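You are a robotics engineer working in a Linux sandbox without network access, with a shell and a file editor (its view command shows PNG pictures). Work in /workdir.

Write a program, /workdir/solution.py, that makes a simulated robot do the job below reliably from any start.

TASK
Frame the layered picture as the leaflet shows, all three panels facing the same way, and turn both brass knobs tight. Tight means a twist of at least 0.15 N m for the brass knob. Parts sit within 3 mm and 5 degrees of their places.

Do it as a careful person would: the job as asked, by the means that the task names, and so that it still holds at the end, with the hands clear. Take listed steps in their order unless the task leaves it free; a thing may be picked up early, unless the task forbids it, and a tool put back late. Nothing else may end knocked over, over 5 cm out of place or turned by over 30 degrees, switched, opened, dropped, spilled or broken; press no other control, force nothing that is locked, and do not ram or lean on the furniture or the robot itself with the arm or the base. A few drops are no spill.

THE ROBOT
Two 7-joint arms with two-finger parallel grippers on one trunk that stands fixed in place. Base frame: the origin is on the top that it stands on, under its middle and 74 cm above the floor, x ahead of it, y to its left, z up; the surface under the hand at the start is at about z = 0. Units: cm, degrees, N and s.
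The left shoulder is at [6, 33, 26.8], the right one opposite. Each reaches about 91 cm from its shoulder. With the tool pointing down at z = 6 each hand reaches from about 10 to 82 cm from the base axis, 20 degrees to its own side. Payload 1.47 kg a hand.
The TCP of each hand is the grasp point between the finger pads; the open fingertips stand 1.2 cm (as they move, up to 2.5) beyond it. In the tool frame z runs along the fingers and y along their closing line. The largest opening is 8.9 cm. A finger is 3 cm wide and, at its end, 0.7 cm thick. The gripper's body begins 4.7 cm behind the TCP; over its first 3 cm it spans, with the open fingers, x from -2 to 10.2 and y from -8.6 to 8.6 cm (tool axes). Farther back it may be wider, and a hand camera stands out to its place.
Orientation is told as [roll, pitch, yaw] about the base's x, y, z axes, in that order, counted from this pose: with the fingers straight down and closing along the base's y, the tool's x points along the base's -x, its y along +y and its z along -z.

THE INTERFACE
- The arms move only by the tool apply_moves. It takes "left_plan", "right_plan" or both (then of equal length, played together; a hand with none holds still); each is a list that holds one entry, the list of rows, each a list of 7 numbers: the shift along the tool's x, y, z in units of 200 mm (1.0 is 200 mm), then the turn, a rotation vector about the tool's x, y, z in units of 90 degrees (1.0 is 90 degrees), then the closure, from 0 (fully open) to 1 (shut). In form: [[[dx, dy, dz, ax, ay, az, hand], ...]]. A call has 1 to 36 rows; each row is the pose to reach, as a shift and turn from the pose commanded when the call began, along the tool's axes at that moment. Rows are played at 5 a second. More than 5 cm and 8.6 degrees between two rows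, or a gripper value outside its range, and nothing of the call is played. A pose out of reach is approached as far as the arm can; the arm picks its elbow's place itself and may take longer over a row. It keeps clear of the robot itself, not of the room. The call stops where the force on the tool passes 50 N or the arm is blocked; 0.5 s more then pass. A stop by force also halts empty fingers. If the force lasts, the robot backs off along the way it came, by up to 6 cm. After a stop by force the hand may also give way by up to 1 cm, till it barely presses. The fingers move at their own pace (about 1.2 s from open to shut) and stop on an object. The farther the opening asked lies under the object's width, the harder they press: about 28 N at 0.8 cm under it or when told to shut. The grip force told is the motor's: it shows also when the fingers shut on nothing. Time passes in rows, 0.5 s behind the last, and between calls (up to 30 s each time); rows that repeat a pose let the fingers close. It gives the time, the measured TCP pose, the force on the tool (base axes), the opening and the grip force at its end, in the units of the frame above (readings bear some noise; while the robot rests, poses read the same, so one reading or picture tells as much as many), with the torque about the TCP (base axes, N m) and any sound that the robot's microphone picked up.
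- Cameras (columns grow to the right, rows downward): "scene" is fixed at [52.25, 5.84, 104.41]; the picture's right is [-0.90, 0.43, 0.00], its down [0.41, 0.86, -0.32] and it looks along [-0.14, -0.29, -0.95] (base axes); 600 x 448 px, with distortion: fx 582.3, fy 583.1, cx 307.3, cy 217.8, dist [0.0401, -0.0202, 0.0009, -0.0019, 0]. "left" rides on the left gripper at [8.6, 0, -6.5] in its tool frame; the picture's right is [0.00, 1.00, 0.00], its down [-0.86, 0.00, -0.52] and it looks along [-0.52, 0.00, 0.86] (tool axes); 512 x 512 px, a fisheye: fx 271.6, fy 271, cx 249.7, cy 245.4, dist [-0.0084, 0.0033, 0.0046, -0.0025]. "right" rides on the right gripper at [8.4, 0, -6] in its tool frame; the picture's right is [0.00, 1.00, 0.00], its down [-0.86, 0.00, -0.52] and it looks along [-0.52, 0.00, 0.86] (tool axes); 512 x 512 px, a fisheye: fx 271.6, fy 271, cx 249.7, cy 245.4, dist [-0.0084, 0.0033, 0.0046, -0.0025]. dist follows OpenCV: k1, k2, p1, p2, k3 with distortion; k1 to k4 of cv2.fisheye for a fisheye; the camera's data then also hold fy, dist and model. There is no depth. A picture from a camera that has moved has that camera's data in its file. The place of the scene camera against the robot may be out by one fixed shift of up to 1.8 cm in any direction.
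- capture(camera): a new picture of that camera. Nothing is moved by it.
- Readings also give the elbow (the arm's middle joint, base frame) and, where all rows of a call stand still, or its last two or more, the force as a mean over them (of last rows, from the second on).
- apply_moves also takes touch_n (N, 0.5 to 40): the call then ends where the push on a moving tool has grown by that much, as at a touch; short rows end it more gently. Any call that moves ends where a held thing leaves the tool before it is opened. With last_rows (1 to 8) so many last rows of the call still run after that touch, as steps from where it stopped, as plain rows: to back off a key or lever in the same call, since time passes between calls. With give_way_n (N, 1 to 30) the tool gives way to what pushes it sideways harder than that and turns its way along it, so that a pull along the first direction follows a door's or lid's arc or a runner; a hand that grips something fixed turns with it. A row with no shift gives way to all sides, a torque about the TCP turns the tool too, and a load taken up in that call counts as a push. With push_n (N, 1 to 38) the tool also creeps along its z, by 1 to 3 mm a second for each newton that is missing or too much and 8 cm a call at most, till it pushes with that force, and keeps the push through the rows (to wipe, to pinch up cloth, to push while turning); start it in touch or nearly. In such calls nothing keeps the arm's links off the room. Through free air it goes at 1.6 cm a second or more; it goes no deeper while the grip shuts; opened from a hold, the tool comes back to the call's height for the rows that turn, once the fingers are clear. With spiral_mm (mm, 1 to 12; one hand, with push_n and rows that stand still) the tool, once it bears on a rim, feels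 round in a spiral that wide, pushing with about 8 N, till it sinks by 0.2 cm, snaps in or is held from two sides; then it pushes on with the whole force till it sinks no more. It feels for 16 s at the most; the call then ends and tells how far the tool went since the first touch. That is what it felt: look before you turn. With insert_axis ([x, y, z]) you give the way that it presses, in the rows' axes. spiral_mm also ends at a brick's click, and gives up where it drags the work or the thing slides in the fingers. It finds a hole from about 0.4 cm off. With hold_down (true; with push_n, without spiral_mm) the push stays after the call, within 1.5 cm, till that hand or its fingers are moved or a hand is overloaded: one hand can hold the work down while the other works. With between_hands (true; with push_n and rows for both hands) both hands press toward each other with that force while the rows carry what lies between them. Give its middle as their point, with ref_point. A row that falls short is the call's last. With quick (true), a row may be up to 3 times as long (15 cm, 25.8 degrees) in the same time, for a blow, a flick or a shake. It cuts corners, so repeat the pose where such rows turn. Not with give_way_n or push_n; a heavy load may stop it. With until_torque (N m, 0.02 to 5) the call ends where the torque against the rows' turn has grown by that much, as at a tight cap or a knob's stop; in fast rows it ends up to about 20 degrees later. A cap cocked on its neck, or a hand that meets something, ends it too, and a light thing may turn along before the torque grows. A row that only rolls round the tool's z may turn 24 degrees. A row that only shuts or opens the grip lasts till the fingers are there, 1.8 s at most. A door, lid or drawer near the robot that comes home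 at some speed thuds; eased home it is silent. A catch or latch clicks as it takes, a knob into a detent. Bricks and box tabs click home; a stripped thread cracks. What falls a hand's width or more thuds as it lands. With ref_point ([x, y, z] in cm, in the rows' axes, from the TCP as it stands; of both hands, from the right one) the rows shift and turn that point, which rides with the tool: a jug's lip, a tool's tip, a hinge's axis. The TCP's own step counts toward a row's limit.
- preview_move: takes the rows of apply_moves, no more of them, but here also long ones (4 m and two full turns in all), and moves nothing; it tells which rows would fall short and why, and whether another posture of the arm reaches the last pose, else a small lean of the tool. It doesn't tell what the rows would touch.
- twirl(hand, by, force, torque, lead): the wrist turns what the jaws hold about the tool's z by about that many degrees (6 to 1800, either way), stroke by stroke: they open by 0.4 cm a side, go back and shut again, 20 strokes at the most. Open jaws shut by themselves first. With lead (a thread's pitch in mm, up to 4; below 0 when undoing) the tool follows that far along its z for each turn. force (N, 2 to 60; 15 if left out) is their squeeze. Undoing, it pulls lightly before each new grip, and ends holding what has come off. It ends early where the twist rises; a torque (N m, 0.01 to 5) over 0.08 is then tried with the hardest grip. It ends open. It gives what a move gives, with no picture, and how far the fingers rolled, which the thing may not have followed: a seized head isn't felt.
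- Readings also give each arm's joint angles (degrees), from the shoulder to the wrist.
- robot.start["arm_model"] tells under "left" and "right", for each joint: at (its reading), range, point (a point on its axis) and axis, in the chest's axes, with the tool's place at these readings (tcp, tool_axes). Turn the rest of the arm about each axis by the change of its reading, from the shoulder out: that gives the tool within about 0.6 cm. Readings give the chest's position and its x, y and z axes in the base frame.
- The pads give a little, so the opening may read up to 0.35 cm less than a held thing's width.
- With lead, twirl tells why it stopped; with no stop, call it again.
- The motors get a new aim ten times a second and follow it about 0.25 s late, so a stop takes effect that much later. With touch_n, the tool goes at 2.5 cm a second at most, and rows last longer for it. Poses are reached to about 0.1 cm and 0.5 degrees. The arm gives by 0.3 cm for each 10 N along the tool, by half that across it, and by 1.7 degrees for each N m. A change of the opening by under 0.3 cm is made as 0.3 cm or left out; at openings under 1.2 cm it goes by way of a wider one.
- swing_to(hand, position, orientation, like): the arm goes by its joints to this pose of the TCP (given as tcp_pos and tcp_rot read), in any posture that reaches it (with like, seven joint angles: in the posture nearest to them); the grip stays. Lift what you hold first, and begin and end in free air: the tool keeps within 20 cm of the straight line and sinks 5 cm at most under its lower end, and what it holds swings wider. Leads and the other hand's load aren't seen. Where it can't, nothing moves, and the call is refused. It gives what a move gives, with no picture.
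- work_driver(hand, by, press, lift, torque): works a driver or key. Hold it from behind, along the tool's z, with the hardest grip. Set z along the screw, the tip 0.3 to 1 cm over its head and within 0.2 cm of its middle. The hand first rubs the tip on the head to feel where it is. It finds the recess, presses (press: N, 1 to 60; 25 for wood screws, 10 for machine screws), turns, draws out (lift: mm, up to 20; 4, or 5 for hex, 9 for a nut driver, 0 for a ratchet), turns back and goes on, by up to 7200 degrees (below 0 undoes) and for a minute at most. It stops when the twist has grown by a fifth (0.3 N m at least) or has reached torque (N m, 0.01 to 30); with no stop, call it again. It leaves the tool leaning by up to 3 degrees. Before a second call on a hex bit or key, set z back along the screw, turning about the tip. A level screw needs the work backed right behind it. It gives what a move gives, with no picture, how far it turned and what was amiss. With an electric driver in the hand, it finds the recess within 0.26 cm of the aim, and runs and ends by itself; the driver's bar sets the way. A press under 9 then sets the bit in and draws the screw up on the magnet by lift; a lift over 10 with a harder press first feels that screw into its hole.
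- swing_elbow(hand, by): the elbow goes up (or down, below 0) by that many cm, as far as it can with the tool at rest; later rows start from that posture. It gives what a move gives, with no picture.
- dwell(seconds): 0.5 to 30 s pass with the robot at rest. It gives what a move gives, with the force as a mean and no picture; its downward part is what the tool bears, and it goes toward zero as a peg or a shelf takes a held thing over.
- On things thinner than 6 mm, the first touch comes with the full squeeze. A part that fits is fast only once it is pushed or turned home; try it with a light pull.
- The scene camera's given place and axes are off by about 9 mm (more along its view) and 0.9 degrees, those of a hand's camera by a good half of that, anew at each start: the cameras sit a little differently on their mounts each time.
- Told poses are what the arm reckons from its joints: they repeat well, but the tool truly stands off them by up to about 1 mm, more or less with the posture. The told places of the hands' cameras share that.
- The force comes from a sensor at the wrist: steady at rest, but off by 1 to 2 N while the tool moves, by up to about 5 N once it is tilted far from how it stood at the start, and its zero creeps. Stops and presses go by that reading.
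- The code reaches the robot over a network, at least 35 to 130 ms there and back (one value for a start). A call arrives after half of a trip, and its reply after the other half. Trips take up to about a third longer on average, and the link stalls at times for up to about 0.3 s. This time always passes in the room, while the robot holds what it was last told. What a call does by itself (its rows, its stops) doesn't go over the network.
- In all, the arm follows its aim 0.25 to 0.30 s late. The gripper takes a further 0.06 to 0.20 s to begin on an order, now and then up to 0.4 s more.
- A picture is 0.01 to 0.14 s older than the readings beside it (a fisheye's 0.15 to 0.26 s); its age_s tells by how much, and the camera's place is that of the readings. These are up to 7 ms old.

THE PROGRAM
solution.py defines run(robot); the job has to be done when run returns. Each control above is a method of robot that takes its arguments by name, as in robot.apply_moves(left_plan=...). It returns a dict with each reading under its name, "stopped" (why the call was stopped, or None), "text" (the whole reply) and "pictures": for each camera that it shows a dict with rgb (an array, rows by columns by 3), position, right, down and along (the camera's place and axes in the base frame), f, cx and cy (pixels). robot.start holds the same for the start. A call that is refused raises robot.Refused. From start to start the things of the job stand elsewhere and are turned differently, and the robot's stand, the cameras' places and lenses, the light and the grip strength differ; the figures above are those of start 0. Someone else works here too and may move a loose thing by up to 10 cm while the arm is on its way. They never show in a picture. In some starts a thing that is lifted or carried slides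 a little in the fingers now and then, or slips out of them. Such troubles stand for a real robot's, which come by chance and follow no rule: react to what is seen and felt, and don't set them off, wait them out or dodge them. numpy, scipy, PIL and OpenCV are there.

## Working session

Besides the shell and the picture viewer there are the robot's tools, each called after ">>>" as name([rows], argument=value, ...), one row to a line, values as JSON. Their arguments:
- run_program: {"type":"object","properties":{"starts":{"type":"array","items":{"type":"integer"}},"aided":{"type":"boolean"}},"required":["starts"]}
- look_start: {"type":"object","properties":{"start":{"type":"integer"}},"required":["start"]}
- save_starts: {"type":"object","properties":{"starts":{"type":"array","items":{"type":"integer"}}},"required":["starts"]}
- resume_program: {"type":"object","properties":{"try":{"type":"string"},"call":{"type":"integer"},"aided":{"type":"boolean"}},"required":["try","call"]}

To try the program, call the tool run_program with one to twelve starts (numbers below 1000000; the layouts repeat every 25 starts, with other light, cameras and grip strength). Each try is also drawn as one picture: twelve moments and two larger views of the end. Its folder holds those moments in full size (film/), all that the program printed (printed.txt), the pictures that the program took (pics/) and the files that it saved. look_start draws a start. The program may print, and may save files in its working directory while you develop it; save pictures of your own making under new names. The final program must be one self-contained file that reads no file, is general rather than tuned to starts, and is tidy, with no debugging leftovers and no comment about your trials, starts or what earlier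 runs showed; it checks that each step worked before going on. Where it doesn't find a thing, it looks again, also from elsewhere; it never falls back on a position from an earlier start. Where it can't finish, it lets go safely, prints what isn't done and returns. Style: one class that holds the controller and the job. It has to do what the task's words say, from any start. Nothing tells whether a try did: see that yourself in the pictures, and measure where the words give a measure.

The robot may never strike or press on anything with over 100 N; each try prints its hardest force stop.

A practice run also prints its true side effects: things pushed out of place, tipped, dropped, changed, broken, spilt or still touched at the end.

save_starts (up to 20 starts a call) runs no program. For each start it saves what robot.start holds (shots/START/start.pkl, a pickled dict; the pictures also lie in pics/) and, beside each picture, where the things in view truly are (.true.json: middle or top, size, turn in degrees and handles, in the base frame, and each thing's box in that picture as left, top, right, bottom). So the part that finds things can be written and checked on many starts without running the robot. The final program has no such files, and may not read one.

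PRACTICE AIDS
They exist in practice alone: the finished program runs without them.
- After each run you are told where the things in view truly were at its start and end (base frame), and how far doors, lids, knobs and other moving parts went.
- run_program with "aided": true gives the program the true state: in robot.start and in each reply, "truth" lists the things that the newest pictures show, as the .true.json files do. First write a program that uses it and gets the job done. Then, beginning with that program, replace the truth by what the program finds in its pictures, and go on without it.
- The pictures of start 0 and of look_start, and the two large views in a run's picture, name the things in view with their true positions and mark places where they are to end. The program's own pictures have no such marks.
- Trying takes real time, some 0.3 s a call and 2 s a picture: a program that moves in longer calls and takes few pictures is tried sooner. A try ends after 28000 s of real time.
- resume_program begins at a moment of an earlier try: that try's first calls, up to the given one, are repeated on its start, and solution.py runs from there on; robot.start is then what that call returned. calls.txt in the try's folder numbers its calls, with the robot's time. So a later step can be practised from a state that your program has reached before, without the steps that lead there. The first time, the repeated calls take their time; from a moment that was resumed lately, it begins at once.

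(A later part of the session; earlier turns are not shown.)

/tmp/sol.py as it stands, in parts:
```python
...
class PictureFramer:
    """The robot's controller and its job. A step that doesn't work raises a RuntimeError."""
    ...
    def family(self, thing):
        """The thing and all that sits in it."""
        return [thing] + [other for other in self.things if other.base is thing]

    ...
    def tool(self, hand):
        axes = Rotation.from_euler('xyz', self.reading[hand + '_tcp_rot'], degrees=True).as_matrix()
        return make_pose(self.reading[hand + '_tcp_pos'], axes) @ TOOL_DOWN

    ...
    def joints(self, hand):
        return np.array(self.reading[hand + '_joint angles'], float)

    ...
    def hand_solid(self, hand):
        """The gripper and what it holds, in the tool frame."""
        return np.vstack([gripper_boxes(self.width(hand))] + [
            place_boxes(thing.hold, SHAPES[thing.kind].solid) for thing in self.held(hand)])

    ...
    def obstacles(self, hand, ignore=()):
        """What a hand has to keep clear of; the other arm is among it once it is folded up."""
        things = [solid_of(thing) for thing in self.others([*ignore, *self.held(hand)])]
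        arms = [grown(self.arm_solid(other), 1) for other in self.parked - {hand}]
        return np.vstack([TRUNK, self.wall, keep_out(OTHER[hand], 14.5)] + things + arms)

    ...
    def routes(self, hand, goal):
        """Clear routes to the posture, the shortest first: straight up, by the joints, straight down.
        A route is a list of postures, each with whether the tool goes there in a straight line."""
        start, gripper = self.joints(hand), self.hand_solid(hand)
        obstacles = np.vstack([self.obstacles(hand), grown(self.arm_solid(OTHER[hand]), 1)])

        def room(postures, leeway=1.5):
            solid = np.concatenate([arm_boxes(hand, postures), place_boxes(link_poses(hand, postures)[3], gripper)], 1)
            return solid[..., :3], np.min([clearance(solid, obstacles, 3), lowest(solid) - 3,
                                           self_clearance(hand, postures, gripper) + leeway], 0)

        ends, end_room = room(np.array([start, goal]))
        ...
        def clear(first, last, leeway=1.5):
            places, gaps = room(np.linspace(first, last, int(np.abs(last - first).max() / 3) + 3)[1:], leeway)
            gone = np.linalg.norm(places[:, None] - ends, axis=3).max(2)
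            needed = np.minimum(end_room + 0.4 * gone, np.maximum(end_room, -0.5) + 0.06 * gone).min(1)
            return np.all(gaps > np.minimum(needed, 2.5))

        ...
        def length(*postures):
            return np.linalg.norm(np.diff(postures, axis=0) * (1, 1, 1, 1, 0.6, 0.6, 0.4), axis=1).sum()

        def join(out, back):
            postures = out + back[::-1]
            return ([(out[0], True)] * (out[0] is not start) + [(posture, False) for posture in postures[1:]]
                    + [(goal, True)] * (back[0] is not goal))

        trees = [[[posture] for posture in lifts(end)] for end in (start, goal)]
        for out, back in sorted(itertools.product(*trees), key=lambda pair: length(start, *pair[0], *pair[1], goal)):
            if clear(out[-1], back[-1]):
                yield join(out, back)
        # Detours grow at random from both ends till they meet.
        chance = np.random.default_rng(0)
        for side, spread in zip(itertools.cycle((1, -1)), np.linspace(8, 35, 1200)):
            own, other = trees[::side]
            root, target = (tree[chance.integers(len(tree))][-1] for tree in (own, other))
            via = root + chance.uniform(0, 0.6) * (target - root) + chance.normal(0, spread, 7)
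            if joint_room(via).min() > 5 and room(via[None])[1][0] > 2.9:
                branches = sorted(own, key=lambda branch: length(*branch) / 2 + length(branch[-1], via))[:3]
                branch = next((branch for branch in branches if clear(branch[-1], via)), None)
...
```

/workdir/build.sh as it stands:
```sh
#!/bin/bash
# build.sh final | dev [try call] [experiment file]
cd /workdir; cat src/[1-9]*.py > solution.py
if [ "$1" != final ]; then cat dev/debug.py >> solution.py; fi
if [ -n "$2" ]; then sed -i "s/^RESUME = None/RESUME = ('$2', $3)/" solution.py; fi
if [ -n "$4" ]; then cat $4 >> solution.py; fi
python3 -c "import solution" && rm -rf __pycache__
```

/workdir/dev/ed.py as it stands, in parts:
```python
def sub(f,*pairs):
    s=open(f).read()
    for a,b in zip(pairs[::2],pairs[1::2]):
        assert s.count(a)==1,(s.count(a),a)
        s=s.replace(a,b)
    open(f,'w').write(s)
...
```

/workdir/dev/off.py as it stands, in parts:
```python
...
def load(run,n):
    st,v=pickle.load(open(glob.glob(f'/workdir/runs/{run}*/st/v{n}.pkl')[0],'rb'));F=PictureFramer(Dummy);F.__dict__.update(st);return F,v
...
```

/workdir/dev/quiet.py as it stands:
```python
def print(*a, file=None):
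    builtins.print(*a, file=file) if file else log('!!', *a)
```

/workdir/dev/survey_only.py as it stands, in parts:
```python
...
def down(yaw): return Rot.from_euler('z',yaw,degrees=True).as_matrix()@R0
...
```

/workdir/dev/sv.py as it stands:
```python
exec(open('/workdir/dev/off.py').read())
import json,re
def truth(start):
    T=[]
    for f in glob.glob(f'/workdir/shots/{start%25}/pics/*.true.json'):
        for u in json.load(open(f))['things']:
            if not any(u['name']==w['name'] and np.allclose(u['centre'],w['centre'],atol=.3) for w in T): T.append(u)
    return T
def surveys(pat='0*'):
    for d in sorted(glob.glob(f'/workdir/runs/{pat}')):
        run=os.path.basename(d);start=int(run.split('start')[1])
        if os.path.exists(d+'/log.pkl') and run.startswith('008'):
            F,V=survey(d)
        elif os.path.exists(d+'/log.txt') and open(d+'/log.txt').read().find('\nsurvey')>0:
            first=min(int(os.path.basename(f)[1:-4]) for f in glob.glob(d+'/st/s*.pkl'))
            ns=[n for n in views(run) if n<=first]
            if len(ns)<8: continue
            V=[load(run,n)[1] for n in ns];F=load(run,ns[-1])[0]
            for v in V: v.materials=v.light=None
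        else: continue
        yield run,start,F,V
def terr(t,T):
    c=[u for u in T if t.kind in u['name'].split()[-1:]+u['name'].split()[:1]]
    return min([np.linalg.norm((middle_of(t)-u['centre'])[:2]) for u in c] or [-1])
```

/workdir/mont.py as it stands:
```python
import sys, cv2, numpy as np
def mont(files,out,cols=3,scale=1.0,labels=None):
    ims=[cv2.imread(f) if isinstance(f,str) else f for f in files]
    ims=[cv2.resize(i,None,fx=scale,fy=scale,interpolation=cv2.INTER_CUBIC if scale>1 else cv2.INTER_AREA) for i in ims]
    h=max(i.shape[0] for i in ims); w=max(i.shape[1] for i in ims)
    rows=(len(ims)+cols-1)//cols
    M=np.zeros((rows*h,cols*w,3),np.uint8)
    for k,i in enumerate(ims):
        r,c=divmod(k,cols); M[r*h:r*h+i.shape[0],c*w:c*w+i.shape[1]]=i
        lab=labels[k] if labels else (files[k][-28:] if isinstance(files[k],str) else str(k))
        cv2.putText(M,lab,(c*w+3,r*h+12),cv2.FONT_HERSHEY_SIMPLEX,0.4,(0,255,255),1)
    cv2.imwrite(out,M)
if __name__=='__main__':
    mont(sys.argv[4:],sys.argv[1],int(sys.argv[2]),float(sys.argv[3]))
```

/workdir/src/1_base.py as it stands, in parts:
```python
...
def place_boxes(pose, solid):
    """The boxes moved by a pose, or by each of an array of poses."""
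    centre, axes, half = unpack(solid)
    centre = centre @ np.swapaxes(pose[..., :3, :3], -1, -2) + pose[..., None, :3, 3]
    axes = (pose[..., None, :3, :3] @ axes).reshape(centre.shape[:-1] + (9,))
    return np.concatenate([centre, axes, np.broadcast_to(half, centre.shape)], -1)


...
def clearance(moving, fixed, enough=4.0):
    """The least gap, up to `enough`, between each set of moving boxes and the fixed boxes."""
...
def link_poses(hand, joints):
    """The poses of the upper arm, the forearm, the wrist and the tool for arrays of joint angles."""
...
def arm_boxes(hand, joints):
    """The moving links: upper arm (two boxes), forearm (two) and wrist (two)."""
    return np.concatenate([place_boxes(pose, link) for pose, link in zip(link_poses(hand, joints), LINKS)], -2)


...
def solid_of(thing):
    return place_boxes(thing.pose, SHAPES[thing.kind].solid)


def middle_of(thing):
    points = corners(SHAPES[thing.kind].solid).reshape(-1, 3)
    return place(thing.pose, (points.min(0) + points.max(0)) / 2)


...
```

```bash
cd /workdir && cat src/3_vision.py
```

```text
    # ------------------------------------------------------------ seeing

    def snap(self, hand):
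        """A picture from the hand's camera, taken once the arm has come to rest."""
        self.note(self.robot.dwell(seconds=0.5))
        return self.make_view(hand, self.robot.capture(camera=hand)['pictures'][hand])

    def make_view(self, hand, picture):
        if hand not in self.mount:
            axes = Rotation.from_matrix(np.column_stack([picture[name] for name in ('right', 'down', 'along')]))
            self.mount[hand] = inverse(self.tool(hand)) @ make_pose(picture['position'], axes.as_matrix())
        gripper = place_boxes(self.tool(hand), grown(gripper_boxes(self.width(hand))[:10], 0.12))
        robot = np.vstack([gripper, grown(TRUNK, 0.5), column_boxes(hand), self.arm_solid(OTHER[hand]),
                           arm_boxes(hand, self.joints(hand))])
        rows, columns = np.indices(picture['rgb'].shape[:2])
        inside = np.hypot(columns - picture['cx'], rows - picture['cy']) < 1.05 * picture['f']
        inside = cv2.erode(inside.astype(np.uint8), np.ones((9, 9)), borderValue=0)
        return Record(hand=hand, lens=picture, tool=self.tool(hand), robot=robot, inside=inside,
                      light=None, materials=None)

    def camera(self, view):
        return view.tool @ self.mount[view.hand]

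    def nearest_views(self, views, point, count):
        """Those of the views that show the point best, the very best last."""
        def cost(view):
            camera = self.camera(view)
            screens = np.vstack([view.robot] + [solid_of(t) for t in self.all_of('leaflet')])
            unseen = (not sample(view.inside, project(view.lens, camera, point[None]))[0]
                      or hidden(point[None], camera[:3, 3], screens)[0])
            return np.linalg.norm(camera[:3, 3] - point) + 1000 * unseen + 25 * (view.hand not in self.calibrated)
        return sorted(views, key=cost, reverse=True)[-count:]

    def look_round(self, points, distance, ignore=(), hands=HANDS, spin=0.0):
        """Gives one view of the points after the other, from different sides. With spin, the hand
        is also turned differently for each."""
        middle, options = points.mean(0), []
        for hand in sorted(hands, key=lambda hand: hand in self.parked):
            tools = np.array([
                flat_pose(*middle, yaw) @ TOOL_DOWN @ turn('y', lean)
                @ shift(*(-distance * scale * unit(np.array([x, y, 1])) - self.mount[hand][:3, 3]))
                for yaw in range(0, 360, 30) for lean in (-20, 0, 20) for x in (0.1, -0.5) for y in (-0.5, 0, 0.5)
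                for scale in (1, 1.35)])
            costs, postures = self.postures(hand, [tools], self.hand_solid(hand), self.obstacles(hand), 3)
            eyes, screens = (tools @ self.mount[hand])[:, :3, 3], self.obstacles(hand, ignore)
            for k in np.nonzero(costs < np.inf)[0]:
                unseen = hidden(points, eyes[k], np.vstack([screens, column_boxes(hand)]))
                costs[k] += 4 * unseen.mean() + 2 * (np.linalg.norm(eyes[k] - middle) / distance - 1)
            options.append((np.sort(costs)[30], hand, tools, eyes, costs, postures))
            if options[-1][0] < 1.5:
                break
        _, hand, tools, eyes, costs, postures = min(options, key=lambda option: option[0])
        if len(hands) > 1:
            self.calibrate(hand)
        while costs.min() < np.inf:
            k = np.argmin(costs + np.linalg.norm(postures - self.joints(hand), axis=1) / 200)
            self.travel(hand, postures[k])
            yield self.snap(hand)
            costs += 2 * ramp(angle_between(eyes - middle, eyes[k] - middle), 60, 5)
            costs += spin * ramp(angle_between(tools[:, :3, 0], tools[k, :3, 0]), 150, 0)
        raise RuntimeError('there is no place to look from')

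    def find_edges(self, thing, view, camera, reach, screens):
        """Looks for the thing's edges within `reach` pixels of where its pose puts them."""
        shape = SHAPES[thing.kind]
        eye = place(inverse(thing.pose), camera[:3, 3])
        slots = self.free_slots(thing)[::2] if thing.kind == 'rack' and self.all_of(*PANELS) else []
        rows = np.vstack([shape.edges, *round_edges(thing.kind, eye),
                          *(hole_edges(place(slot, SLOT_RIM), Z, PALE, 1, 0.7) for slot in slots)])
        sight = unit(eye - rows[:, :3])
        first, second = np.sum(rows[:, 6:9] * sight, 1), np.sum(rows[:, 9:12] * sight, 1)
        crease = (first > 0) & (second > 0)
        outline = ANY if thing.kind in PANELS and not on_edge(thing) else rows[:, 12]
        contrast = np.where(crease, rows[:, 13], outline).astype(int)
        inward = -rows[:, 9:12] - rows[:, 6:9] * ~crease[:, None]
        across = unit(np.cross(sight, rows[:, 3:6]))
        across *= np.where(np.sum(across * inward, 1) < 0, -1, 1)[:, None]
        points = place(thing.pose, rows[:, :3])
        across, along = across @ thing.pose[:3, :3].T, rows[:, 3:6] @ thing.pose[:3, :3].T
        pixel, ahead, inner = project(view.lens, camera, np.stack(
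            [points, points + 0.01 * along, points + 0.01 * across]))
        faint = crease & (contrast == ANY)
        seen = np.where(faint, (first > 0.25) & (reach < 4), (first > 0) | (second > 0))
        seen &= (contrast != NONE) & (sample(view.inside, pixel) > 0)
        if thing.kind != 'knob':
            screens = np.vstack([screens, grown(solid_of(thing), -0.03)])
        if seen.any():
            seen[seen] = ~hidden(points[seen], camera[:3, 3], np.vstack([screens, view.robot]))
        if not seen.any():
            return None
        pixel, contrast, tangent = pixel[seen], contrast[seen], (ahead - pixel)[seen] * 100
        weight = np.minimum(np.linalg.norm(tangent, axis=1), 16) * rows[seen, 14] / 10
        tangent = unit(tangent)
        normal = tangent[:, ::-1] * (1, -1)
        scale = np.sum((inner[seen] - pixel) * normal, 1) * 100
        normal *= np.sign(scale)[:, None]

        if view.light is None:
            view.light = cv2.GaussianBlur((view.lens['rgb'] / np.float32(255)) ** np.float32(2.2), (0, 0), 0.7)
        steps = np.arange(-np.ceil(reach) - 2, np.ceil(reach) + 2.1, 0.5)
        line = pixel[:, None] + steps[:, None] * normal[:, None]
        profile = sum(sample(view.light, line + k * tangent[:, None], cv2.INTER_CUBIC) for k in (-1.5, 0, 1.5)) / 3
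        slope = np.linalg.norm(profile[:, 4:-2] - profile[:, 2:-4], axis=2)
        tone = np.log(np.maximum(profile, 0) + 0.004) / 2.2
        jump, steps = tone[:, 7:-1] - tone[:, 1:-7], steps[4:-4]
        jump = np.where((contrast == ANY)[:, None], 0.7 * np.linalg.norm(jump, axis=2),
                        np.maximum(np.sum(jump * CONTRAST[contrast][:, None], 2), 0))
        before, here, after = slope[:, :-2], slope[:, 1:-1], slope[:, 2:]
        strength = jump ** 2 / (jump ** 2 + 0.12 ** 2) * ((here >= before) & (here > after))
        best = np.arange(len(pixel)), (strength * np.exp(-(steps / reach) ** 2)).argmax(1)
        bend = np.minimum(before[best] - 2 * here[best] + after[best], -1e-9)
        offset = steps[best[1]] + np.clip(0.25 * (before[best] - after[best]) / bend, -0.25, 0.25)
        return Record(points=points[seen], gain=across[seen] * np.abs(scale)[:, None], offset=offset,
                      strength=strength[best], weight=weight, faint=faint[seen])

    def fit(self, thing, views, reaches=(8, 5, 3, 2, 1.5), slack=LOOSE, calibrate=()):
        """Moves the thing with all that sits in it, and the mounts of the cameras to calibrate, till
        its edges lie on those in the views. Each view but the last may be a little off as a whole,
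        as the arm's readings are.

        Gives the weight of the edges in sight (seen), the share of them that was met (match), and
        the weight of those met less a part of those missed (evidence).
        """
        members = self.family(thing)
        screens = [grown(np.vstack([boxes()] + [solid_of(t) for t in self.others([member])]), -0.08)
                   for member in members]
        pivot = (thing.pose if thing.kind in PANELS and slack is not LOOSE else
                 self.tool(thing.hand) @ shift(z=PAD_MIDDLE) if thing.hand else shift(*middle_of(thing)))
        tools = [view.tool for view in views]
        errors = [(0.4, 0.4) if view.hand not in {*self.calibrated, *calibrate} else
                  (0.001, 0.001) if view is views[-1] and not calibrate else (0.045, 0.07) for view in views]
        spread = np.r_[slack, (1, 1, 1, 0.7, 0.7, 0.7) * len(calibrate), np.repeat(errors, 3)]
        moved = np.zeros(len(spread))
        for reach in reaches:
            normal, right, tally = np.diag(spread ** -2.0), -moved / spread ** 2, np.zeros(3)
            for (member, screen), (k, view) in itertools.product(zip(members, screens), enumerate(views)):
                camera = tools[k] @ self.mount[view.hand]
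                edges = self.find_edges(member, view, camera, reach, screen)
                if edges is None:
                    continue
                blocks = {0: (pivot, 1), 1 + len(calibrate) + k: (tools[k], -1)}
                if view.hand in calibrate:
                    blocks[1 + calibrate.index(view.hand)] = (camera, -1)
                columns = np.concatenate([6 * block + np.arange(6) for block in blocks])
                slopes = np.hstack([sign * part @ frame[:3, :3] for frame, sign in blocks.values() for part in (
                    edges.gain, np.radians(np.cross(edges.points - frame[:3, 3], edges.gain)))])
                weight = edges.weight * edges.strength / (max(0.4, reach / 2.5) ** 2 + edges.offset ** 2)
                normal[np.ix_(columns, columns)] += slopes.T @ (slopes * weight[:, None])
                right[columns] += slopes.T @ (weight * edges.offset)
                met, plain = edges.strength * np.exp(-(edges.offset / 1.2) ** 2), edges.weight * ~edges.faint
                tally += plain.sum(), plain @ met, edges.weight @ (met - np.where(edges.faint, 0.15, 0.35))
            change = np.linalg.solve(normal, right)
            moved += change
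            steps = iter(change.reshape(-1, 6))
            self.relocate(thing, pivot @ twist(next(steps)) @ inverse(pivot) @ thing.pose)
            for hand in calibrate:
                self.mount[hand] = self.mount[hand] @ twist(next(steps))
            tools = [tool @ twist(next(steps)) for tool in tools]
        return Record(seen=tally[0], match=tally[1] / (tally[0] + 1), evidence=tally[2], pose=thing.pose)

    def best_fit(self, thing, poses, views, *settings):
        """Fits the thing from each of the poses and keeps the fit with most evidence. Its lead tells
        how far it is ahead of the next."""
        fits = []
        for pose in poses:
            self.relocate(thing, pose)
            fits.append(self.fit(thing, views, *settings))
        fits.sort(key=lambda fit: -fit.evidence)
        fits[0].lead = fits[0].evidence - fits[min(1, len(fits) - 1)].evidence
        self.relocate(thing, fits[0].pose)
        return fits[0]

    def refresh(self, thing, view):
        """Corrects the pose of a thing, which may have been moved or have slid, by one new view.
        False if the view shows that it isn't there."""
        before, pads = thing.pose, view.tool @ shift(z=PAD_MIDDLE)
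        if not thing.hand:
            slack, starts, reaches = FLAT, [before], (16, 11, 7, 5, 3, 2, 1.5)
        elif thing.kind in (*PANELS, 'knob'):
            slack, reaches = LEVEL, (8, 5, 3, 2, 1.5)
            slid = step_between(view.tool @ inverse(thing.grasp.pose), before)[0]
            starts = [before @ shift(x - slid) for x in np.arange(-1.5, 1.6, 0.25)]
        else:
            slack, reaches = GRIPPED, (10, 6, 4, 3, 2, 1.5)
            starts = [pads @ shift(x, 0, z) @ turn('y', angle) @ inverse(pads) @ before
                      for x in (0, -0.7, 0.7) for z in (0, 0.7) for angle in range(-15, 16, 5)] + lookalikes(thing)
        near = self.best_fit(thing, [before], [view], reaches[-4 if thing.hand else -3:], np.minimum(slack, KNOWN))
        far = self.best_fit(thing, starts, [view], reaches, slack)
        if near.seen < (25 if thing.kind in ('plinth', 'rack') else 6):
            self.relocate(thing, before)
            return True
        fit = far if far.match > max(near.match + 0.06, 0.45) and far.evidence > near.evidence + 1 else near
        self.relocate(thing, fit.pose)
        if thing.hand:
            thing.hold = inverse(view.tool) @ thing.pose
        return fit.match > (0.28 if thing.kind == 'knob' else 0.4 if thing.kind == 'plinth' else 0.33)

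    def cover(self, view, solid):
        """The pixels of the view that the boxes cover."""
        mask = np.zeros_like(view.inside)
        for box in corners(solid):
            outline = project(view.lens, self.camera(view), ((box[:, None] + box) / 2).reshape(-1, 3))
            if sample(view.inside, outline).any():
                cv2.fillConvexPoly(mask, cv2.convexHull(outline.astype(np.int32)), 1)
        return mask

    def plan_map(self, views, names, height, screens=()):
        """For each cell of the grid at this height, the share of the views that show these materials."""
        points = np.dstack([GRID, np.full(GRID.shape[:2], height, np.float32)])
        shown, total = np.zeros((2,) + GRID.shape[:2], np.float32)
        for view in views:
            camera, usable = self.camera(view), view.inside & ~self.cover(view, np.vstack([view.robot, *screens]))
            pixels = project(view.lens, camera, points)
            weight = sample(usable, pixels) * (2500 / np.sum((points - np.float32(camera[:3, 3])) ** 2, -1)) ** 1.5
            shown += weight * sample(self.material(view, names), pixels) / 255
            total += weight
        return shown / (total + 0.05)

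    def material(self, view, names):
        if view.materials is None:
            view.materials = materials(view.lens['rgb'])
        return np.max([view.materials[name] for name in names], axis=0)

    def footprint(self, solid, margin):
        """The grid's cells that lie under the boxes."""
        mask = np.zeros(GRID.shape[:2], np.uint8)
        for box in corners(grown(solid, margin)):
            cells = np.round((box[:, :2] - GRID[0, 0]) / CELL).astype(np.int32)
            cv2.fillConvexPoly(mask, cv2.convexHull(cells), 1)
        return mask > 0

    def ground_under(self, thing):
        """A map of the heights of the table and of the low things that this one may lie on."""
        ground = np.zeros(GRID.shape[:2], np.float32)
        for box in np.vstack([solid_of(other) for other in self.others([thing])]):
            top = np.float32(corners(box)[:, 2].max())
            ground = np.maximum(ground, self.footprint(box[None], -0.3) * top * (top < 4))
        return ground

    def open_map(self, views, names, height, without=()):
        """A plan map of the table that leaves out the leaflet, the frame and the known things of some kinds."""
        screens = [solid_of(t)[:2] for t in self.all_of('leaflet')] + [solid_of(t) for t in self.things if t.done]
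        plan = self.plan_map(views, names, height, [grown(solid, 0.7) for solid in screens])
        for thing in self.all_of(*without):
            plan[self.footprint(solid_of(thing), 0.4)] *= 0.3
        return plan * self.table

    # ------------------------------------------------------------ finding the things

    def find(self, kind, views, guesses=()):
        """Looks in the views for one more thing of this kind, where it usually is and at the guessed
        poses, and adds it to the known ones."""
        propose, reaches, slack, least = {
            'leaflet': (self.leaflet_poses, (20, 14, 10, 6, 4, 3, 2), FLAT, 0.25),
            'plinth': (self.plinth_poses, WIDE, FLAT, 0.4),
            'rack': (self.rack_poses, WIDE, FLAT, 0.25),
            'board': (self.board_poses, WIDE, FLAT, 0.2),
            'rail': (self.rail_poses, (8, 5, 3, 2, 1.5), LOOSE, 0.45),
            'post': (self.post_poses, (10, 7, 5, 3, 2, 1.5), LOOSE, 0.4),
            'knob': (self.knob_poses, (8, 5, 3, 2, 1.5), LOOSE, 0.35),
        }.get(kind, (self.panel_poses, (5, 3, 2, 1.5), SLOTTED, 0.35))
        fits, goals = [], self.goals(kind) if kind in self.steps_left()[:1] else []
        usual = [*propose(views, kind), *([spot_pose(goal, goal.poses[0])] for goal in goals)]
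        for poses, *settings in [(poses, reaches, slack) for poses in usual] + [(poses, WIDE, LOOSE) for poses in guesses]:
            thing = new_thing(kind, poses[0])
            fit = self.best_fit(thing, poses, self.nearest_views(views, middle_of(thing), 6), *settings)
            if all(np.linalg.norm(middle_of(thing) - middle_of(twin)) > 1.8 for twin in self.all_of(kind)):
                fits.append(fit)
        fits = [fit for fit in fits if fit.match > least]
        if not fits:
            return None
        best = max(fits, key=lambda fit: fit.evidence / (fit.seen + 20))
        racks = [rack for rack in self.all_of('rack') for slot in rack.pose @ SLOTS
                 if kind in PANELS and np.all(np.abs(step_between(slot, best.pose)) < (0.7, 0.7, 0.35, 10, 2, 3))]
        self.things.append(new_thing(kind, best.pose, *racks))
        return self.things[-1]

    def leaflet_poses(self, views, _):
        layers = []
        for height in (5, 13, 22):
            filled = ramp(self.plan_map(views, ['table', 'floor', 'wood'], height), 0.3, 0.1)
            filled *= ramp(self.plan_map(views, ['pale'], height), 0.15, 0.4)
            y = -9.9 + height * np.tan(np.radians(30))
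            layers.append((filled, [(0.33, 0, y + 1, 40, 2), (-0.2, 0, y - 4, 40, 3),
                                    (-0.06, 25, y, 4, 2), (-0.06, -25, y, 4, 2)]))
        return [[flat_pose(x, y, 0, yaw)] for x, y, yaw in best_matches(layers, range(0, 360, 6), 0, 3, 2, 6)]

    def plinth_poses(self, views, _):
        layers = [(self.open_map(views, ['pale'], PLINTH_TOP), framed(25, 8.5))]
        return [[flat_pose(x, y, 0, yaw)] for x, y, yaw in best_matches(layers, range(0, 180, 6), 0.2, 2, 2)]

    def rack_poses(self, views, _):
        layers = [(self.open_map(views, ['wood', *PANELS], 1.5), framed(21.5, 16, 2, 1.0)),
                  (self.open_map(views, ['black'], 2), [(-1, 0, 0, 24, 19)])]
        return [[flat_pose(x, y, 0, yaw + k) for k in (0, 90)]
                for x, y, yaw in best_matches(layers, range(0, 180, 6), 0.2, 4, 2, 6)]

    def board_poses(self, views, _):
        plan = self.open_map(views, ['wood', 'brass'], 0.8, ['rack']) + 0.5 * self.open_map(views, ['black'], 2)
        return [[flat_pose(x, y, 0, yaw + k) for k in (0, 90, 180, 270)]
                for x, y, yaw in best_matches([(plan, framed(25, 22, 2, 1.0))], range(0, 180, 6), 0.2, 2, 2)]

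    def rail_poses(self, views, _):
        layers = [(self.open_map(views, ['black'], 2, ['rack']), framed(22.6, 4.6))]
        return [[flat_pose(x, y, z, yaw) for z in (1.2, 2.4)]
                for x, y, yaw in best_matches(layers, range(0, 180, 4), 0.35, 3)]

    def post_poses(self, views, _):
        known = ['rail', 'post']
        standing = np.min([self.open_map(views, ['black'], z, known) for z in (5, 9, 13)], axis=0)
        for x, y, _ in best_matches([(standing, [(1, 0, 0, 2, 2), (-0.5, 0, 0, 10, 10)])], [0], 0.25, 4):
            yield [flat_pose(x, y, 2.1, yaw) @ shift(-0.2) for yaw in range(0, 180, 30)]
        lying = self.open_map(views, ['black'], 2.5, known)
        for x, y, yaw in best_matches([(lying, framed(12.5, 4.6))], range(0, 180, 6), 0.3, 3):
            yield [flat_pose(x, y, z, yaw + k) @ turn('y', -90) @ shift(-0.2, 0, -POST_HEIGHT / 2)
                   for k in (0, 180) for z in (1.5, 3.3)]

    def knob_poses(self, views, _):
        layers = [(self.open_map(views, ['brass'], 1.8, ['knob']), [(1, 0, 0, 2, 2), (-0.5, 0, 0, 6, 6)])]
        return [[pose_along((x, y, 1.7), axis, X) for axis in (Z, X, -X, Y, -Y)]
                for x, y, _ in best_matches(layers, [0], 0.2, 4)]

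    def clues(self, view, name):
        """How much each pixel speaks for or against a thing of this material that isn't known yet."""
        alike = self.all_of('leaflet', *{'wood': ('rack', 'board', *PANELS), 'black': ('post', 'rail')}.get(name, ()))
        tall = self.others(self.all_of('rack', 'board', 'plinth'))
        unexplained, open_to_sight = (
            view.inside & ~self.cover(view, np.vstack([view.robot] + [grown(solid_of(t), 0.2) for t in things]))
            for things in (alike, tall))
        share = self.material(view, [name]) / np.float32(255)
        return cv2.GaussianBlur(share * unexplained - (1 - share) * open_to_sight, (0, 0), 2)

    def tumbled_poses(self, views, thing):
        """Poses for a part that may have fallen anyhow. Swarms of poses that rest on the table or on
        something low start round its last one, and close in on those that the clues speak for."""
        solid, chance = SHAPES[thing.kind].solid, np.random.default_rng(len(views))
        middle, size = middle_of(new_thing(thing.kind, np.eye(4))), np.ptp(corners(solid), axis=(0, 1))
        centre, axes, half = unpack(chance.choice(solid, 120, p=unit(solid[:, 12:].prod(1) ** 0.5) ** 2))
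        points = np.float32(centre - middle + (axes @ (half * chance.uniform(-1, 1, half.shape))[..., None])[..., 0])
        ground = self.ground_under(thing)
        names = (thing.kind, 'wood') if thing.kind in PANELS else ('black', 'black')
        clues = [np.dstack([self.clues(view, name) for name in names]) for view in views]
        poses = np.tile(thing.pose @ shift(*middle), (32, 1, 1, 1))
        for spread in np.geomspace(np.linspace(3, 16, 32), 0.15, 24):
            steps = chance.normal(0, spread[:, None, None], (32, 200, 5)) * np.linspace(0, 1, 200)[:, None] ** 0.5
            poses = np.repeat(poses, 200, 1).reshape(-1, 4, 4).astype(np.float32)
            turns, places = poses[:, :3, :3], poses[:, :3, 3]
            turns[:] = Rotation.from_rotvec(steps.reshape(-1, 5)[:, 2:] / 8).as_matrix() @ turns
            places[:, :2] += steps.reshape(-1, 5)[:, :2]
            cloud = points @ np.swapaxes(turns, 1, 2)
            places[:, 2] = np.max(on_map(ground, cloud + places[:, None]) - 1.06 * cloud[..., 2], 1)
            scores = 0
            for view, clue in zip(views, clues):
                sight = ((self.camera(view)[:3, 3] - places)[:, None] @ turns)[:, 0]
                front, back = sample(clue, project(view.lens, self.camera(view), cloud + places[:, None])).mean(1).T
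                area = np.abs(sight) @ (size.prod() / size) / np.linalg.norm(sight, axis=1) ** 3
                scores += area * np.where(sight[:, 1] < 0, front, back)
            best = scores.reshape(32, -1).argmax(1) + 200 * np.arange(32)
            poses, scores = poses[best, None], scores[best]
        for pose in poses[np.argsort(-scores)[:8], 0].astype(float):
            flipped = pose_along(pose[:3, 3], pose[:3, 2], pose[:3, 0]) @ FLIPS @ shift(*-middle)
            yield flipped[flipped[:, 2, 2] > -0.7]

    def perched_poses(self, panel):
        """Poses for a panel that has come down on its lower edge: on the rack, or with one end in a slot."""
        for rack in self.all_of('rack'):
            yield [shift(z=RACK_TOP) @ panel.pose @ shift(0, y) for y in np.arange(-1.5, 1.6, 0.5)]
            for slot, side in itertools.product(self.free_slots(rack), (1, -1)):
                end = rack.pose @ slot @ shift(side * PANEL_HALF, 0, RACK_TOP - RACK_FLOOR)
                yield [end @ turn('x', lean) @ turn('y', -side * (4.5 + 0.33 * out)) @ shift(side * (out - PANEL_HALF))
                       for out in (0.5, 2, 4) for lean in (-4, 4)]

    def panel_poses(self, views, _):
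        return [[rack.pose @ slot] for rack in self.all_of('rack') for slot in self.free_slots(rack)]

    def free_slots(self, rack):
        """The poses that a panel can have in the rack's empty slots."""
        taken = [(inverse(rack.pose) @ panel.pose)[:3, 3] for panel in self.family(rack)[1:]]
        return [slot for slot in SLOTS if all(np.linalg.norm(slot[:3, 3] - point) > 2 for point in taken)]

    def find_table(self, views):
        """Finds the table's strip and its bare parts. The wall rises along the edge behind the leaflet."""
        self.bare = self.open_map(views, ['table'], 0) > 0.5
        backs = (self.all_of('leaflet')[0].pose @ turn('z', np.arange(-45, 45)))[:, :3, 1]
        depths = np.arange(-150, 150)
        profiles = np.array([np.histogram(GRID[self.bare] @ back[:2], depths)[0] for back in backs], np.float32)
        profiles = cv2.blur(profiles, (5, 1))
        best = np.sum((profiles[:, 6:] - profiles[:, :-6]) ** 2, 1).argmax()
        front, rear = depths[np.nonzero(profiles[best] > 0.25 * profiles[best].max())[0][[0, -1]]]
        depth = GRID @ backs[best, :2]
        self.wall = place_boxes(pose_along((0, 0, 0), Z, backs[best]), boxes(rear, rear + 50, -200, 200, 0, 200))
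        reach = np.min([np.linalg.norm(GRID - SHOULDER[hand][:2], axis=-1) for hand in HANDS], 0)
        self.table = (depth > front - 4) & (depth < rear) & (reach < 92) & (reach > 6)
        self.bare &= self.table
```

```bash
cd /workdir && grep -n -E "#(64[0-9]|65[0-9]) " runs/039_start819/log.txt | cut -c1-220; ls runs/039_start819/st | grep -E "6[456][0-9]"; cat dev/off.py | head -40; ls runs/039_start819
```

```text
710:   #640 t1101 swing r  p[ 69.28 -35.76  11.37] F[-0.9  0.5  0.1] w4.0  
711: #642 examine knob True m0.79 lead0.9 [ 58.99 -36.91   1.23] err[0.09 0.09 0.03] tilt 98.2/100
712: #642 pick knob right cost1.4 lean8 [-15.  26.   8. 104.   3.  56.  48.] grasp [2.1 0.  0.3] [-1.  0. -0.]
713:   #643 t1137 swing r  p[ 59.77 -38.16   9.9 ] F[-1.   0.5  0.3] w4.0  
714:  #645 refresh knob True m0.69 seen14 [-0.   -0.01 -0.01 -0.    0.    0.  ] err[0.1  0.1  0.03] tilt 98.2/100
715:   #646 t1139 apply r  p[ 59.79 -38.13   9.93] F[-1.2  0.4  0.1] w4.0  
716:   #647 t1143 apply r {'touch_n': 5} p[ 59.34 -37.4    3.28] F[-1.   0.7  0.5] w4.0  
717:   #648 t1144 apply r  p[ 59.34 -37.4    3.29] F[-1.2  0.7  0.7] w2.6  
718:   #649 t1145 apply r {'touch_n': 15} p[ 59.27 -37.38   3.91] F[-1.7  0.8 -0.6] w2.6  
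720:   #650 t1149 apply r {'touch_n': 10} p[ 59.79 -38.11   9.96] F[-1.1  0.8 -0.8] w2.6  
722: #650 put knob final=False cost2.7 lean60 [ -47.   52.   22.   84.   34.   82. -134.]
723:   #651 t1154 swing r  p[ 59.   -43.81  21.61] F[-1.2  0.6 -0.3] w2.6  
725:   #652 t1155 apply r  p[ 59.03 -43.91   6.62] F[-0.9  0.6  0.1] w2.6  
728:  #654 refresh knob True m0.77 seen11 [ 0.25 -0.    0.07 -0.06 -0.    0.  ] err[ 0.09 -0.18  0.06] tilt 30.0/33
729:   #655 t1162 apply r {'touch_n': 5} p[ 59.01 -38.51   3.31] F[-1.3  0.3 -0.3] w2.6  
731:   #656 t1164 apply r {'touch_n': 4} p[ 59.07 -38.52   2.86] F[-1.3  0.5  0.5] w2.6  STOP stopped in row 7 (right hand): touch
733:   #657 t1165 apply r  p[ 58.99 -38.54   2.86] F[-1.2  0.4  0.6] w4.0  
734:   #658 t1166 apply r  p[ 58.89 -43.65   6.56] F[-1.3  0.7  0.5] w4.0  
735:   #659 t1168 apply r  p[ 58.83 -43.56  11.53] F[-1.3  0.7  0.2] w4.0  
p650.pkl
v642.pkl
v645.pkl
v654.pkl
v664.pkl
v667.pkl
import sys,glob,pickle,time,os
sys.path.insert(0,'/workdir')
import numpy as np,cv2
from mont import mont
np.set_printoptions(precision=2,suppress=True,linewidth=170)
open('/tmp/sol.py','w').write(''.join(open(f).read() for f in sorted(glob.glob('/workdir/src/[1-9]*.py'))))
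exec(compile(open('/tmp/sol.py').read(),'/tmp/sol.py','exec'))
class Dummy:
    start={}
def overlay(F,view,things=None,scale=2,size=None,gamma=.7):
    cam=F.camera(view);things=things or F.things
    c=np.array([256,200.]) if size is None else project(view.lens,cam,middle_of(things[0])[None])[0].clip(60,450)
    size=size or (int(512*scale),int(400*scale))
    M=np.array([[scale,0,size[0]/2-scale*c[0]],[0,scale,size[1]/2-scale*c[1]]],float)
    im=cv2.warpAffine((255*(view.lens['rgb'][:,:,::-1]/255.)**gamma).astype(np.uint8),M,size,flags=cv2.INTER_CUBIC)
    for t in things:
        e=F.find_edges(t,view,cam,2,grown(np.vstack([boxes()]+[solid_of(u) for u in F.things if u is not t]),-.08))
        if e is None: continue
        for p,o,s in zip(project(view.lens,cam,e.points)@M[:,:2].T+M[:,2],e.offset,e.strength):
            cv2.circle(im,tuple(np.round(p).astype(int)),1,(0,255,0) if abs(o)<1 and s>.4 else (0,0,255),-1)
    return im
def survey(d):
    F=PictureFramer(Dummy);V=[]
    for r in pickle.load(open(d+'/log.pkl','rb')):
        (h,c),=r['pictures'].items();F.reading=r['reading']
        V.append(F.make_view(h,c))
    return F,V
def load(run,n):
    st,v=pickle.load(open(glob.glob(f'/workdir/runs/{run}*/st/v{n}.pkl')[0],'rb'));F=PictureFramer(Dummy);F.__dict__.update(st);return F,v
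def views(run): return sorted(int(os.path.basename(f)[1:-4]) for f in glob.glob(f'/workdir/runs/{run}*/st/v*.pkl'))
calls.txt
film
film.png
log.txt
pics
printed.txt
solution.py
st
```

```bash
cd /workdir && cat > t.py <<'E'
exec(open('dev/off.py').read())
st,t,w=pickle.load(open('runs/039_start819/st/p650.pkl','rb'));F=PictureFramer(Dummy);F.__dict__.update(st)
h='right'
for t_ in F.things: print(t_.kind,t_.done,middle_of(t_))
a,b=F.joints(h),w.joints
print(a,b)
fr=np.vstack([solid_of(x) for x in F.family(F.plinth)])
for q in np.linspace(a,b,15):
    sol=np.concatenate([arm_boxes(h,q),place_boxes(link_poses(h,q)[3],F.hand_solid(h))])
    g=clearance(sol[:,None],fr,20)
    print(link_poses(h,q)[3][:3,3],g.min().round(1),g.argmin())
E
python3 t.py; sed -n 700,760p runs/039_start819/log.txt | cut -c1-200 | grep -v "apply r"; cat runs/039_start819/printed.txt | head -30
```

```text
leaflet False [48.3  -7.13 13.28]
plinth False [ 41.52 -48.2    1.41]
rack False [ 16.43 -20.76   1.2 ]
sky True [ 42.24 -49.33   9.02]
hills True [ 41.48 -48.32   7.19]
meadow True [ 40.84 -47.01   5.26]
board False [ 56.43 -64.94   1.3 ]
rail True [ 41.5  -48.19  16.11]
post True [ 33.41 -53.17   9.6 ]
post True [ 49.59 -43.21   9.63]
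knob True [ 49.7 -43.1  18.1]
knob False [ 59.45 -37.61   7.9 ]
[-12.9  25.6   5.9 104.2   4.5  55.5  47. ] [ -46.62   52.38   21.69   83.53   33.62   82.03 -133.75]
[ 59.82 -38.13   9.93] 3.3 12
[ 59.51 -38.58   9.07] 2.7 12
[ 59.23 -38.98   8.28] 2.5 15
[ 58.97 -39.34   7.58] 2.2 15
[ 58.75 -39.66   6.97] 2.1 16
[ 58.57 -39.95   6.45] 1.8 16
[ 58.43 -40.24   6.03] 1.8 16
[ 58.34 -40.52   5.71] 1.9 16
[ 58.31 -40.82   5.51] 2.1 15
[ 58.32 -41.16   5.41] 1.8 15
[ 58.38 -41.54   5.42] 2.0 14
[ 58.49 -41.98   5.55] 1.5 14
[ 58.63 -42.51   5.79] 1.1 13
[ 58.81 -43.13   6.14] 1.3 13
[ 59.   -43.86   6.59] 2.1 13
  #626 refresh knob True m0.67 seen11 [-0.   -0.03 -0.01 -0.   -0.    0.  ] err[0.02 0.06 0.15] tilt 105.1/103
         held err[0.11 0.06 0.05] tilt 105.1/103
         held err[0.09 0.03 0.1 ] tilt 105.1/103
   #631 t1087 swing r  p[ 65.56 -39.2    7.81] F[-1.3  0.7 -0.1] w4.0  
   #634 t1090 swing r  p[ 68.83 -32.09   9.68] F[-0.8  0.3  0.1] w4.0  
   #637 t1095 swing r  p[ 65.28 -30.8   11.03] F[-0.7  0.5 -0.1] w4.0  
   #640 t1101 swing r  p[ 69.28 -35.76  11.37] F[-0.9  0.5  0.1] w4.0  
 #642 examine knob True m0.79 lead0.9 [ 58.99 -36.91   1.23] err[0.09 0.09 0.03] tilt 98.2/100
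 #642 pick knob right cost1.4 lean8 [-15.  26.   8. 104.   3.  56.  48.] grasp [2.1 0.  0.3] [-1.  0. -0.]
   #643 t1137 swing r  p[ 59.77 -38.16   9.9 ] F[-1.   0.5  0.3] w4.0  
  #645 refresh knob True m0.69 seen14 [-0.   -0.01 -0.01 -0.    0.    0.  ] err[0.1  0.1  0.03] tilt 98.2/100
         held err[0.02 0.12 0.05] tilt 98.3/101
         held err[0.05 0.09 0.  ] tilt 98.2/101
 #650 put knob final=False cost2.7 lean60 [ -47.   52.   22.   84.   34.   82. -134.]
   #651 t1154 swing r  p[ 59.   -43.81  21.61] F[-1.2  0.6 -0.3] w2.6  
         held err[ 0.13  0.07 -0.03] tilt 30.3/34
         held err[ 0.15  0.07 -0.11] tilt 30.0/33
         held err[ 0.1   0.   -0.13] tilt 30.0/33
  #654 refresh knob True m0.77 seen11 [ 0.25 -0.    0.07 -0.06 -0.    0.  ] err[ 0.09 -0.18  0.06] tilt 30.0/33
         held err[ 0.12 -0.21  0.07] tilt 30.0/33
         held err[ 0.08 -0.12  0.12] tilt 30.0/33
   #660 t1169 swing r  p[ 62.52 -43.92   8.63] F[-0.9  0.5  0.3] w4.0  
   #661 t1170 swing r  p[ 69.88 -43.28  13.38] F[-1.4  1.2 -0.3] w4.0  
   #665 t1174 swing r  p[ 65.63 -41.28  13.27] F[-0.8  0.7  0.3] w4.0  
   #668 t1181 swing r  p[ 65.55 -43.13  11.44] F[-1.3  0.8  0. ] w4.0  
 #670 examine knob True m0.75 lead0.0 [ 59.12 -38.06   1.16] err[ 0.12 -0.06 -0.04] tilt 0.0/0
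 #670 pick knob right cost0.8 lean0 [ -6.  21.   0. 112.  -0.  46. -96.] grasp [-0.   0.   1.6] [ 0.  0. -1.]
   #671 t1188 swing r  p[ 59.14 -38.04   9.52] F[-1.   0.6  0. ] w4.0  
  #673 refresh knob True m0.79 seen14 [-0.02  0.    0.    0.   -0.   -0.  ] err[ 0.11 -0.08 -0.04] tilt 0.0/0
         held err[ 0.14 -0.06 -0.06] tilt 0.0/0
         held err[ 0.13  0.   -0.08] tilt 0.0/0
 #678 put knob final=True cost0.9 lean0 [-36. -27.  -0. 138.  -0.  69.  -8.]
         held err[ 0.05  0.02 -0.08] tilt 0.0/0
   #680 t1206 swing r  p[ 33.23 -53.27  25.37] F[-1.   0.8 -0.5] w2.55  
         held err[0.04 0.01 0.  ] tilt 0.1/0
         held err[0.05 0.01 0.  ] tilt 0.1/0
  #682 refresh knob True m0.64 seen11 [ 0.02 -0.01  0.   -0.    0.   -0.  ] err[0.03 0.03 0.  ] tilt 0.1/0
  #682 refresh plinth False m0.03 seen148 [ 0.    0.02  0.   -0.   -0.    0.  ] err[0.21 1.71 0.02] tilt 0.1/0
   #683 t1210 swing r  p[ 35.81 -36.43  21.21] F[-1.   0.4 -0.8] w2.55  
Trying again: the post slipped out of the fingers.
Trying again: the right arm was stopped: stopped (right hand): the held thing left the tool; the commanded pose is now the measured one.
Trying again: the hills has slid in the fingers.
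Trying again: the hills slipped out of the fingers.
Trying again: the right arm was stopped: stopped (right hand): the held thing left the tool; the commanded pose is now the measured one.
Trying again: the knob was not grasped.
Trying again: the knob slipped out of the fingers.
Trying again: the knob slipped out of the fingers.
Trying again: the knob slipped out of the fingers.
Trying again: the plinth was not found.
Trying again: the knob slipped out of the fingers.
Trying again: the plinth was not found.
Trying again: the knob slipped out of the fingers.
Trying again: the knob slipped out of the fingers.
Stopping: the knob could not be brought to its place. Not in place yet: knob.
done 7 calls 1398 pics 294 real 4280 cpu 428
```

```bash
cd /workdir && cat dev/hops.py; cat dev/ed.py; cat lg.sh; cat dev/quiet.py; cat dev/svall.py
```

```text
import glob,re,sys,os
for d in sorted(glob.glob('/workdir/runs/'+sys.argv[1])):
    out=[]; cur=None
    for l in open(d+'/log.txt'):
        m=re.match(r' #\d+ put (\w+) final=True cost\S+ lean(\d+)',l)
        if m: cur=[m[1],m[2],0]; out.append(cur)
        elif re.match(r' #\d+ (examine|put|pick|find)|!!',l): cur=None
        elif cur and ("{'touch_n': 7}" in l if cur[0]!='knob' else "{'touch_n': 3}" in l): cur[2]+=1
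    print(os.path.basename(d)[:3]+d[-3:],*[f'{k[0]}{a}:{n}' for k,a,n in out if k in('post','rail','knob')],end=' | ')
def sub(f,*pairs):
    s=open(f).read()
    for a,b in zip(pairs[::2],pairs[1::2]):
        assert s.count(a)==1,(s.count(a),a)
        s=s.replace(a,b)
    open(f,'w').write(s)
def block(f,a,b,new):
    s=open(f).read();i=s.index(a);j=s.index(b,i+1) if b else len(s);open(f,'w').write(s[:i]+new+s[j:])
B,M,V,J,K,D='src/1_base.py','src/2_motion.py','src/3_vision.py','src/4_job.py','src/5_skills.py','dev/debug.py'
#!/bin/bash
# lg.sh run [all|mid]: short log
for d in /workdir/runs/$1*; do echo "== $(basename $d)"; if [ "$2" = all ]; then cat $d/log.txt; elif [ "$2" = mid ]; then grep -vE "swing . +p|apply . +p|^ +torque|^ +held|^ +\[" $d/log.txt; else grep -vE " swing | apply |REFUSED|^ +held|^ +\[| twirl |^ +torque" $d/log.txt; fi | grep -v '^  File\|^     *[~^]' | sed -E 's/ +/ /g; s/\[ /[/g; s/ \]/]/g; s/stopped in row/row/; s/ \((right|left) hand\)//; s/-?0\.( |\])/0\1/g; s/([ [-])0\./\1./g; s/ True//; s/refresh/ref/' | cut -c1-230; done
def print(*a, file=None):
    builtins.print(*a, file=file) if file else log('!!', *a)
exec(open('/workdir/dev/sv.py').read())
for run,start,F,V in surveys(sys.argv[1]):
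    t0=time.time();ok=F.map_table(V);T=truth(start)
    bad=[f'{t.kind}:{terr(t,T):.1f}' for t in F.things if terr(t,T)>(1.2 if t.kind=='leaflet' else .6)]
    kinds=[t.kind for t in F.things];miss=[k for k,n in dict(rack=1,board=1,sky=1,hills=1,meadow=1,rail=1,post=2,knob=2).items() if kinds.count(k)!=n]
    for t in F.all_of('board',*PANELS):
        for u in T:
            if t.kind in u['name']:
                d=(np.degrees(np.arctan2(t.pose[1,0],t.pose[0,0]))-u['yaw']+180)%360-180
                if abs(d)>5: bad.append(f'{t.kind}-yaw{d:.0f}')
    print(run[:3],start,ok,bad,miss,round(time.time()-t0),end=' | ',flush=True)
```

```bash
cd /workdir && cp -r src /tmp/src_040 && python3 - <<'E'
exec(open('/workdir/dev/ed.py').read())
sub(M,'''        """Clear routes to the posture, the shortest first: straight up, by the joints, straight down.
        A route is a list of postures, each with whether the tool goes there in a straight line."""
''','''        """Clear routes to the posture: straight up, by the joints, straight down. Short ones that give
        all things a wide berth come first. A route is a list of postures, each with whether the tool
        goes there in a straight line."""
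''','''        def room(postures, leeway=1.5):
            solid = np.concatenate([arm_boxes(hand, postures), place_boxes(link_poses(hand, postures)[3], gripper)], 1)
''','''        def solids(postures):
            return np.concatenate([arm_boxes(hand, postures), place_boxes(link_poses(hand, postures)[3], gripper)], 1)

        def room(postures, leeway=1.5):
            solid = solids(postures)
''','''        for out, back in sorted(itertools.product(*trees), key=lambda pair: length(start, *pair[0], *pair[1], goal)):
            if clear(out[-1], back[-1]):
                yield join(out, back)
''','''        pairs = list(itertools.product(*trees))
        swings = solids(np.vstack([np.linspace(*out, *back, 12) for out, back in pairs]))
        berths = clearance(swings, obstacles, 5).reshape(len(pairs), -1).min(1)
        for k in np.argsort([length(start, *out, *back, goal) for out, back in pairs] - 25 * berths):
            out, back = pairs[k]
            if clear(*out, *back):
                yield join(out, back)
''')
E
cat > t.py <<'E'
exec(open('dev/off.py').read())
import time
n=0
for f in sorted(glob.glob('runs/039_start819/st/p*.pkl'))[:30]+sorted(glob.glob('runs/039_start800/st/p*.pkl')):
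    st,t,w=pickle.load(open(f,'rb'));F=PictureFramer(Dummy);F.__dict__.update(st)
    h=w.hand;t0=time.time()
    r=next(F.routes(h,w.joints));dt=time.time()-t0
    last=F.joints(h);o=[]
    for q,s in r:
        P=np.linspace(last,q,20)
        sol=np.concatenate([arm_boxes(h,P),place_boxes(link_poses(h,P)[3],F.hand_solid(h))],1)
        o.append(f"{'L' if s else 'S'}{link_poses(h,q)[3][2,3]:.0f}/{clearance(sol,F.obstacles(h),9).min():.1f}");last=q
    print(os.path.basename(f),t.kind,f'{dt:.2f}s z{F.tool(h)[2,3]:.0f}',*o)
E
python3 t.py
```

```text
p1053.pkl knob 0.25s z20 L30/4.4 S25/5.4 L10/3.1
p1099.pkl knob 0.23s z10 L24/1.5 S30/4.5 L25/4.7
p1190.pkl knob 0.24s z20 L30/4.4 S25/5.3 L10/3.0
p1213.pkl knob 0.20s z10 L25/3.0 S30/4.5 L25/4.7
p126.pkl post 0.11s z9 S21/5.6 L16/4.8
p1307.pkl knob 0.20s z10 L30/3.9 S25/5.8 L10/3.3
p1330.pkl knob 0.26s z10 L25/3.2 S30/4.8 L25/4.7
p171.pkl meadow 0.19s z13 L23/1.9 S31/4.0 L26/2.1
p212.pkl meadow 0.28s z25 L30/2.4 S29/7.1 L24/2.1
p250.pkl hills 0.22s z17 L27/4.9 S34/6.9 L29/2.1
p261.pkl hills 0.18s z31 L36/3.1 S36/7.1 L31/2.1
p296.pkl hills 0.21s z20 L25/3.5 S35/4.5 L25/5.0
p328.pkl hills 0.21s z19 L29/1.2 S33/5.1 L28/2.2
p364.pkl sky 0.18s z19 S37/4.8 L32/2.1
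p401.pkl rail 0.23s z10 S35/5.1 L25/4.7
p463.pkl knob 0.19s z10 S30/4.6 L25/4.8
p488.pkl knob 0.20s z10 S30/4.3 L25/4.8
p62.pkl post 0.14s z11 L16/4.1 S15/5.7 L10/6.0
p623.pkl knob 0.14s z10 S20/4.5 L10/3.1
p650.pkl knob 0.23s z10 L20/3.3 S27/4.8 L7/2.1
p678.pkl knob 0.23s z9 L25/2.8 S30/4.6 L25/4.7
p786.pkl knob 0.24s z10 L30/4.1 S27/4.9 L7/2.1
p816.pkl knob 0.20s z10 L25/2.6 S30/4.8 L25/4.6
p87.pkl post 0.23s z9 L14/3.8 S24/6.3 L19/4.7
p935.pkl knob 0.15s z10 S18/5.0 L8/4.4
p962.pkl knob 0.23s z9 L24/3.0 S30/4.6 L25/4.7
p131.pkl meadow 0.31s z13 L23/2.3 S30/4.6 L25/2.1
p174.pkl hills 0.26s z16 L21/4.8 S43/5.5 L28/2.1
p208.pkl sky 0.20s z19 L29/4.8 S37/5.7 L32/2.1
p244.pkl rail 0.22s z10 L25/4.8 S25/4.7
p300.pkl knob 0.17s z10 S25/4.5
p425.pkl knob 0.14s z10 L15/3.0 S25/3.1
p58.pkl post 0.12s z20 S20/3.6
p93.pkl post 0.25s z17 S18/4.7
```

```bash
cd /workdir && ./build.sh final && tail -5 solution.py && wc solution.py
```

```text
        self.stand_back()


def run(robot):
    PictureFramer(robot).run()
  2068  13773 113561 solution.py
```

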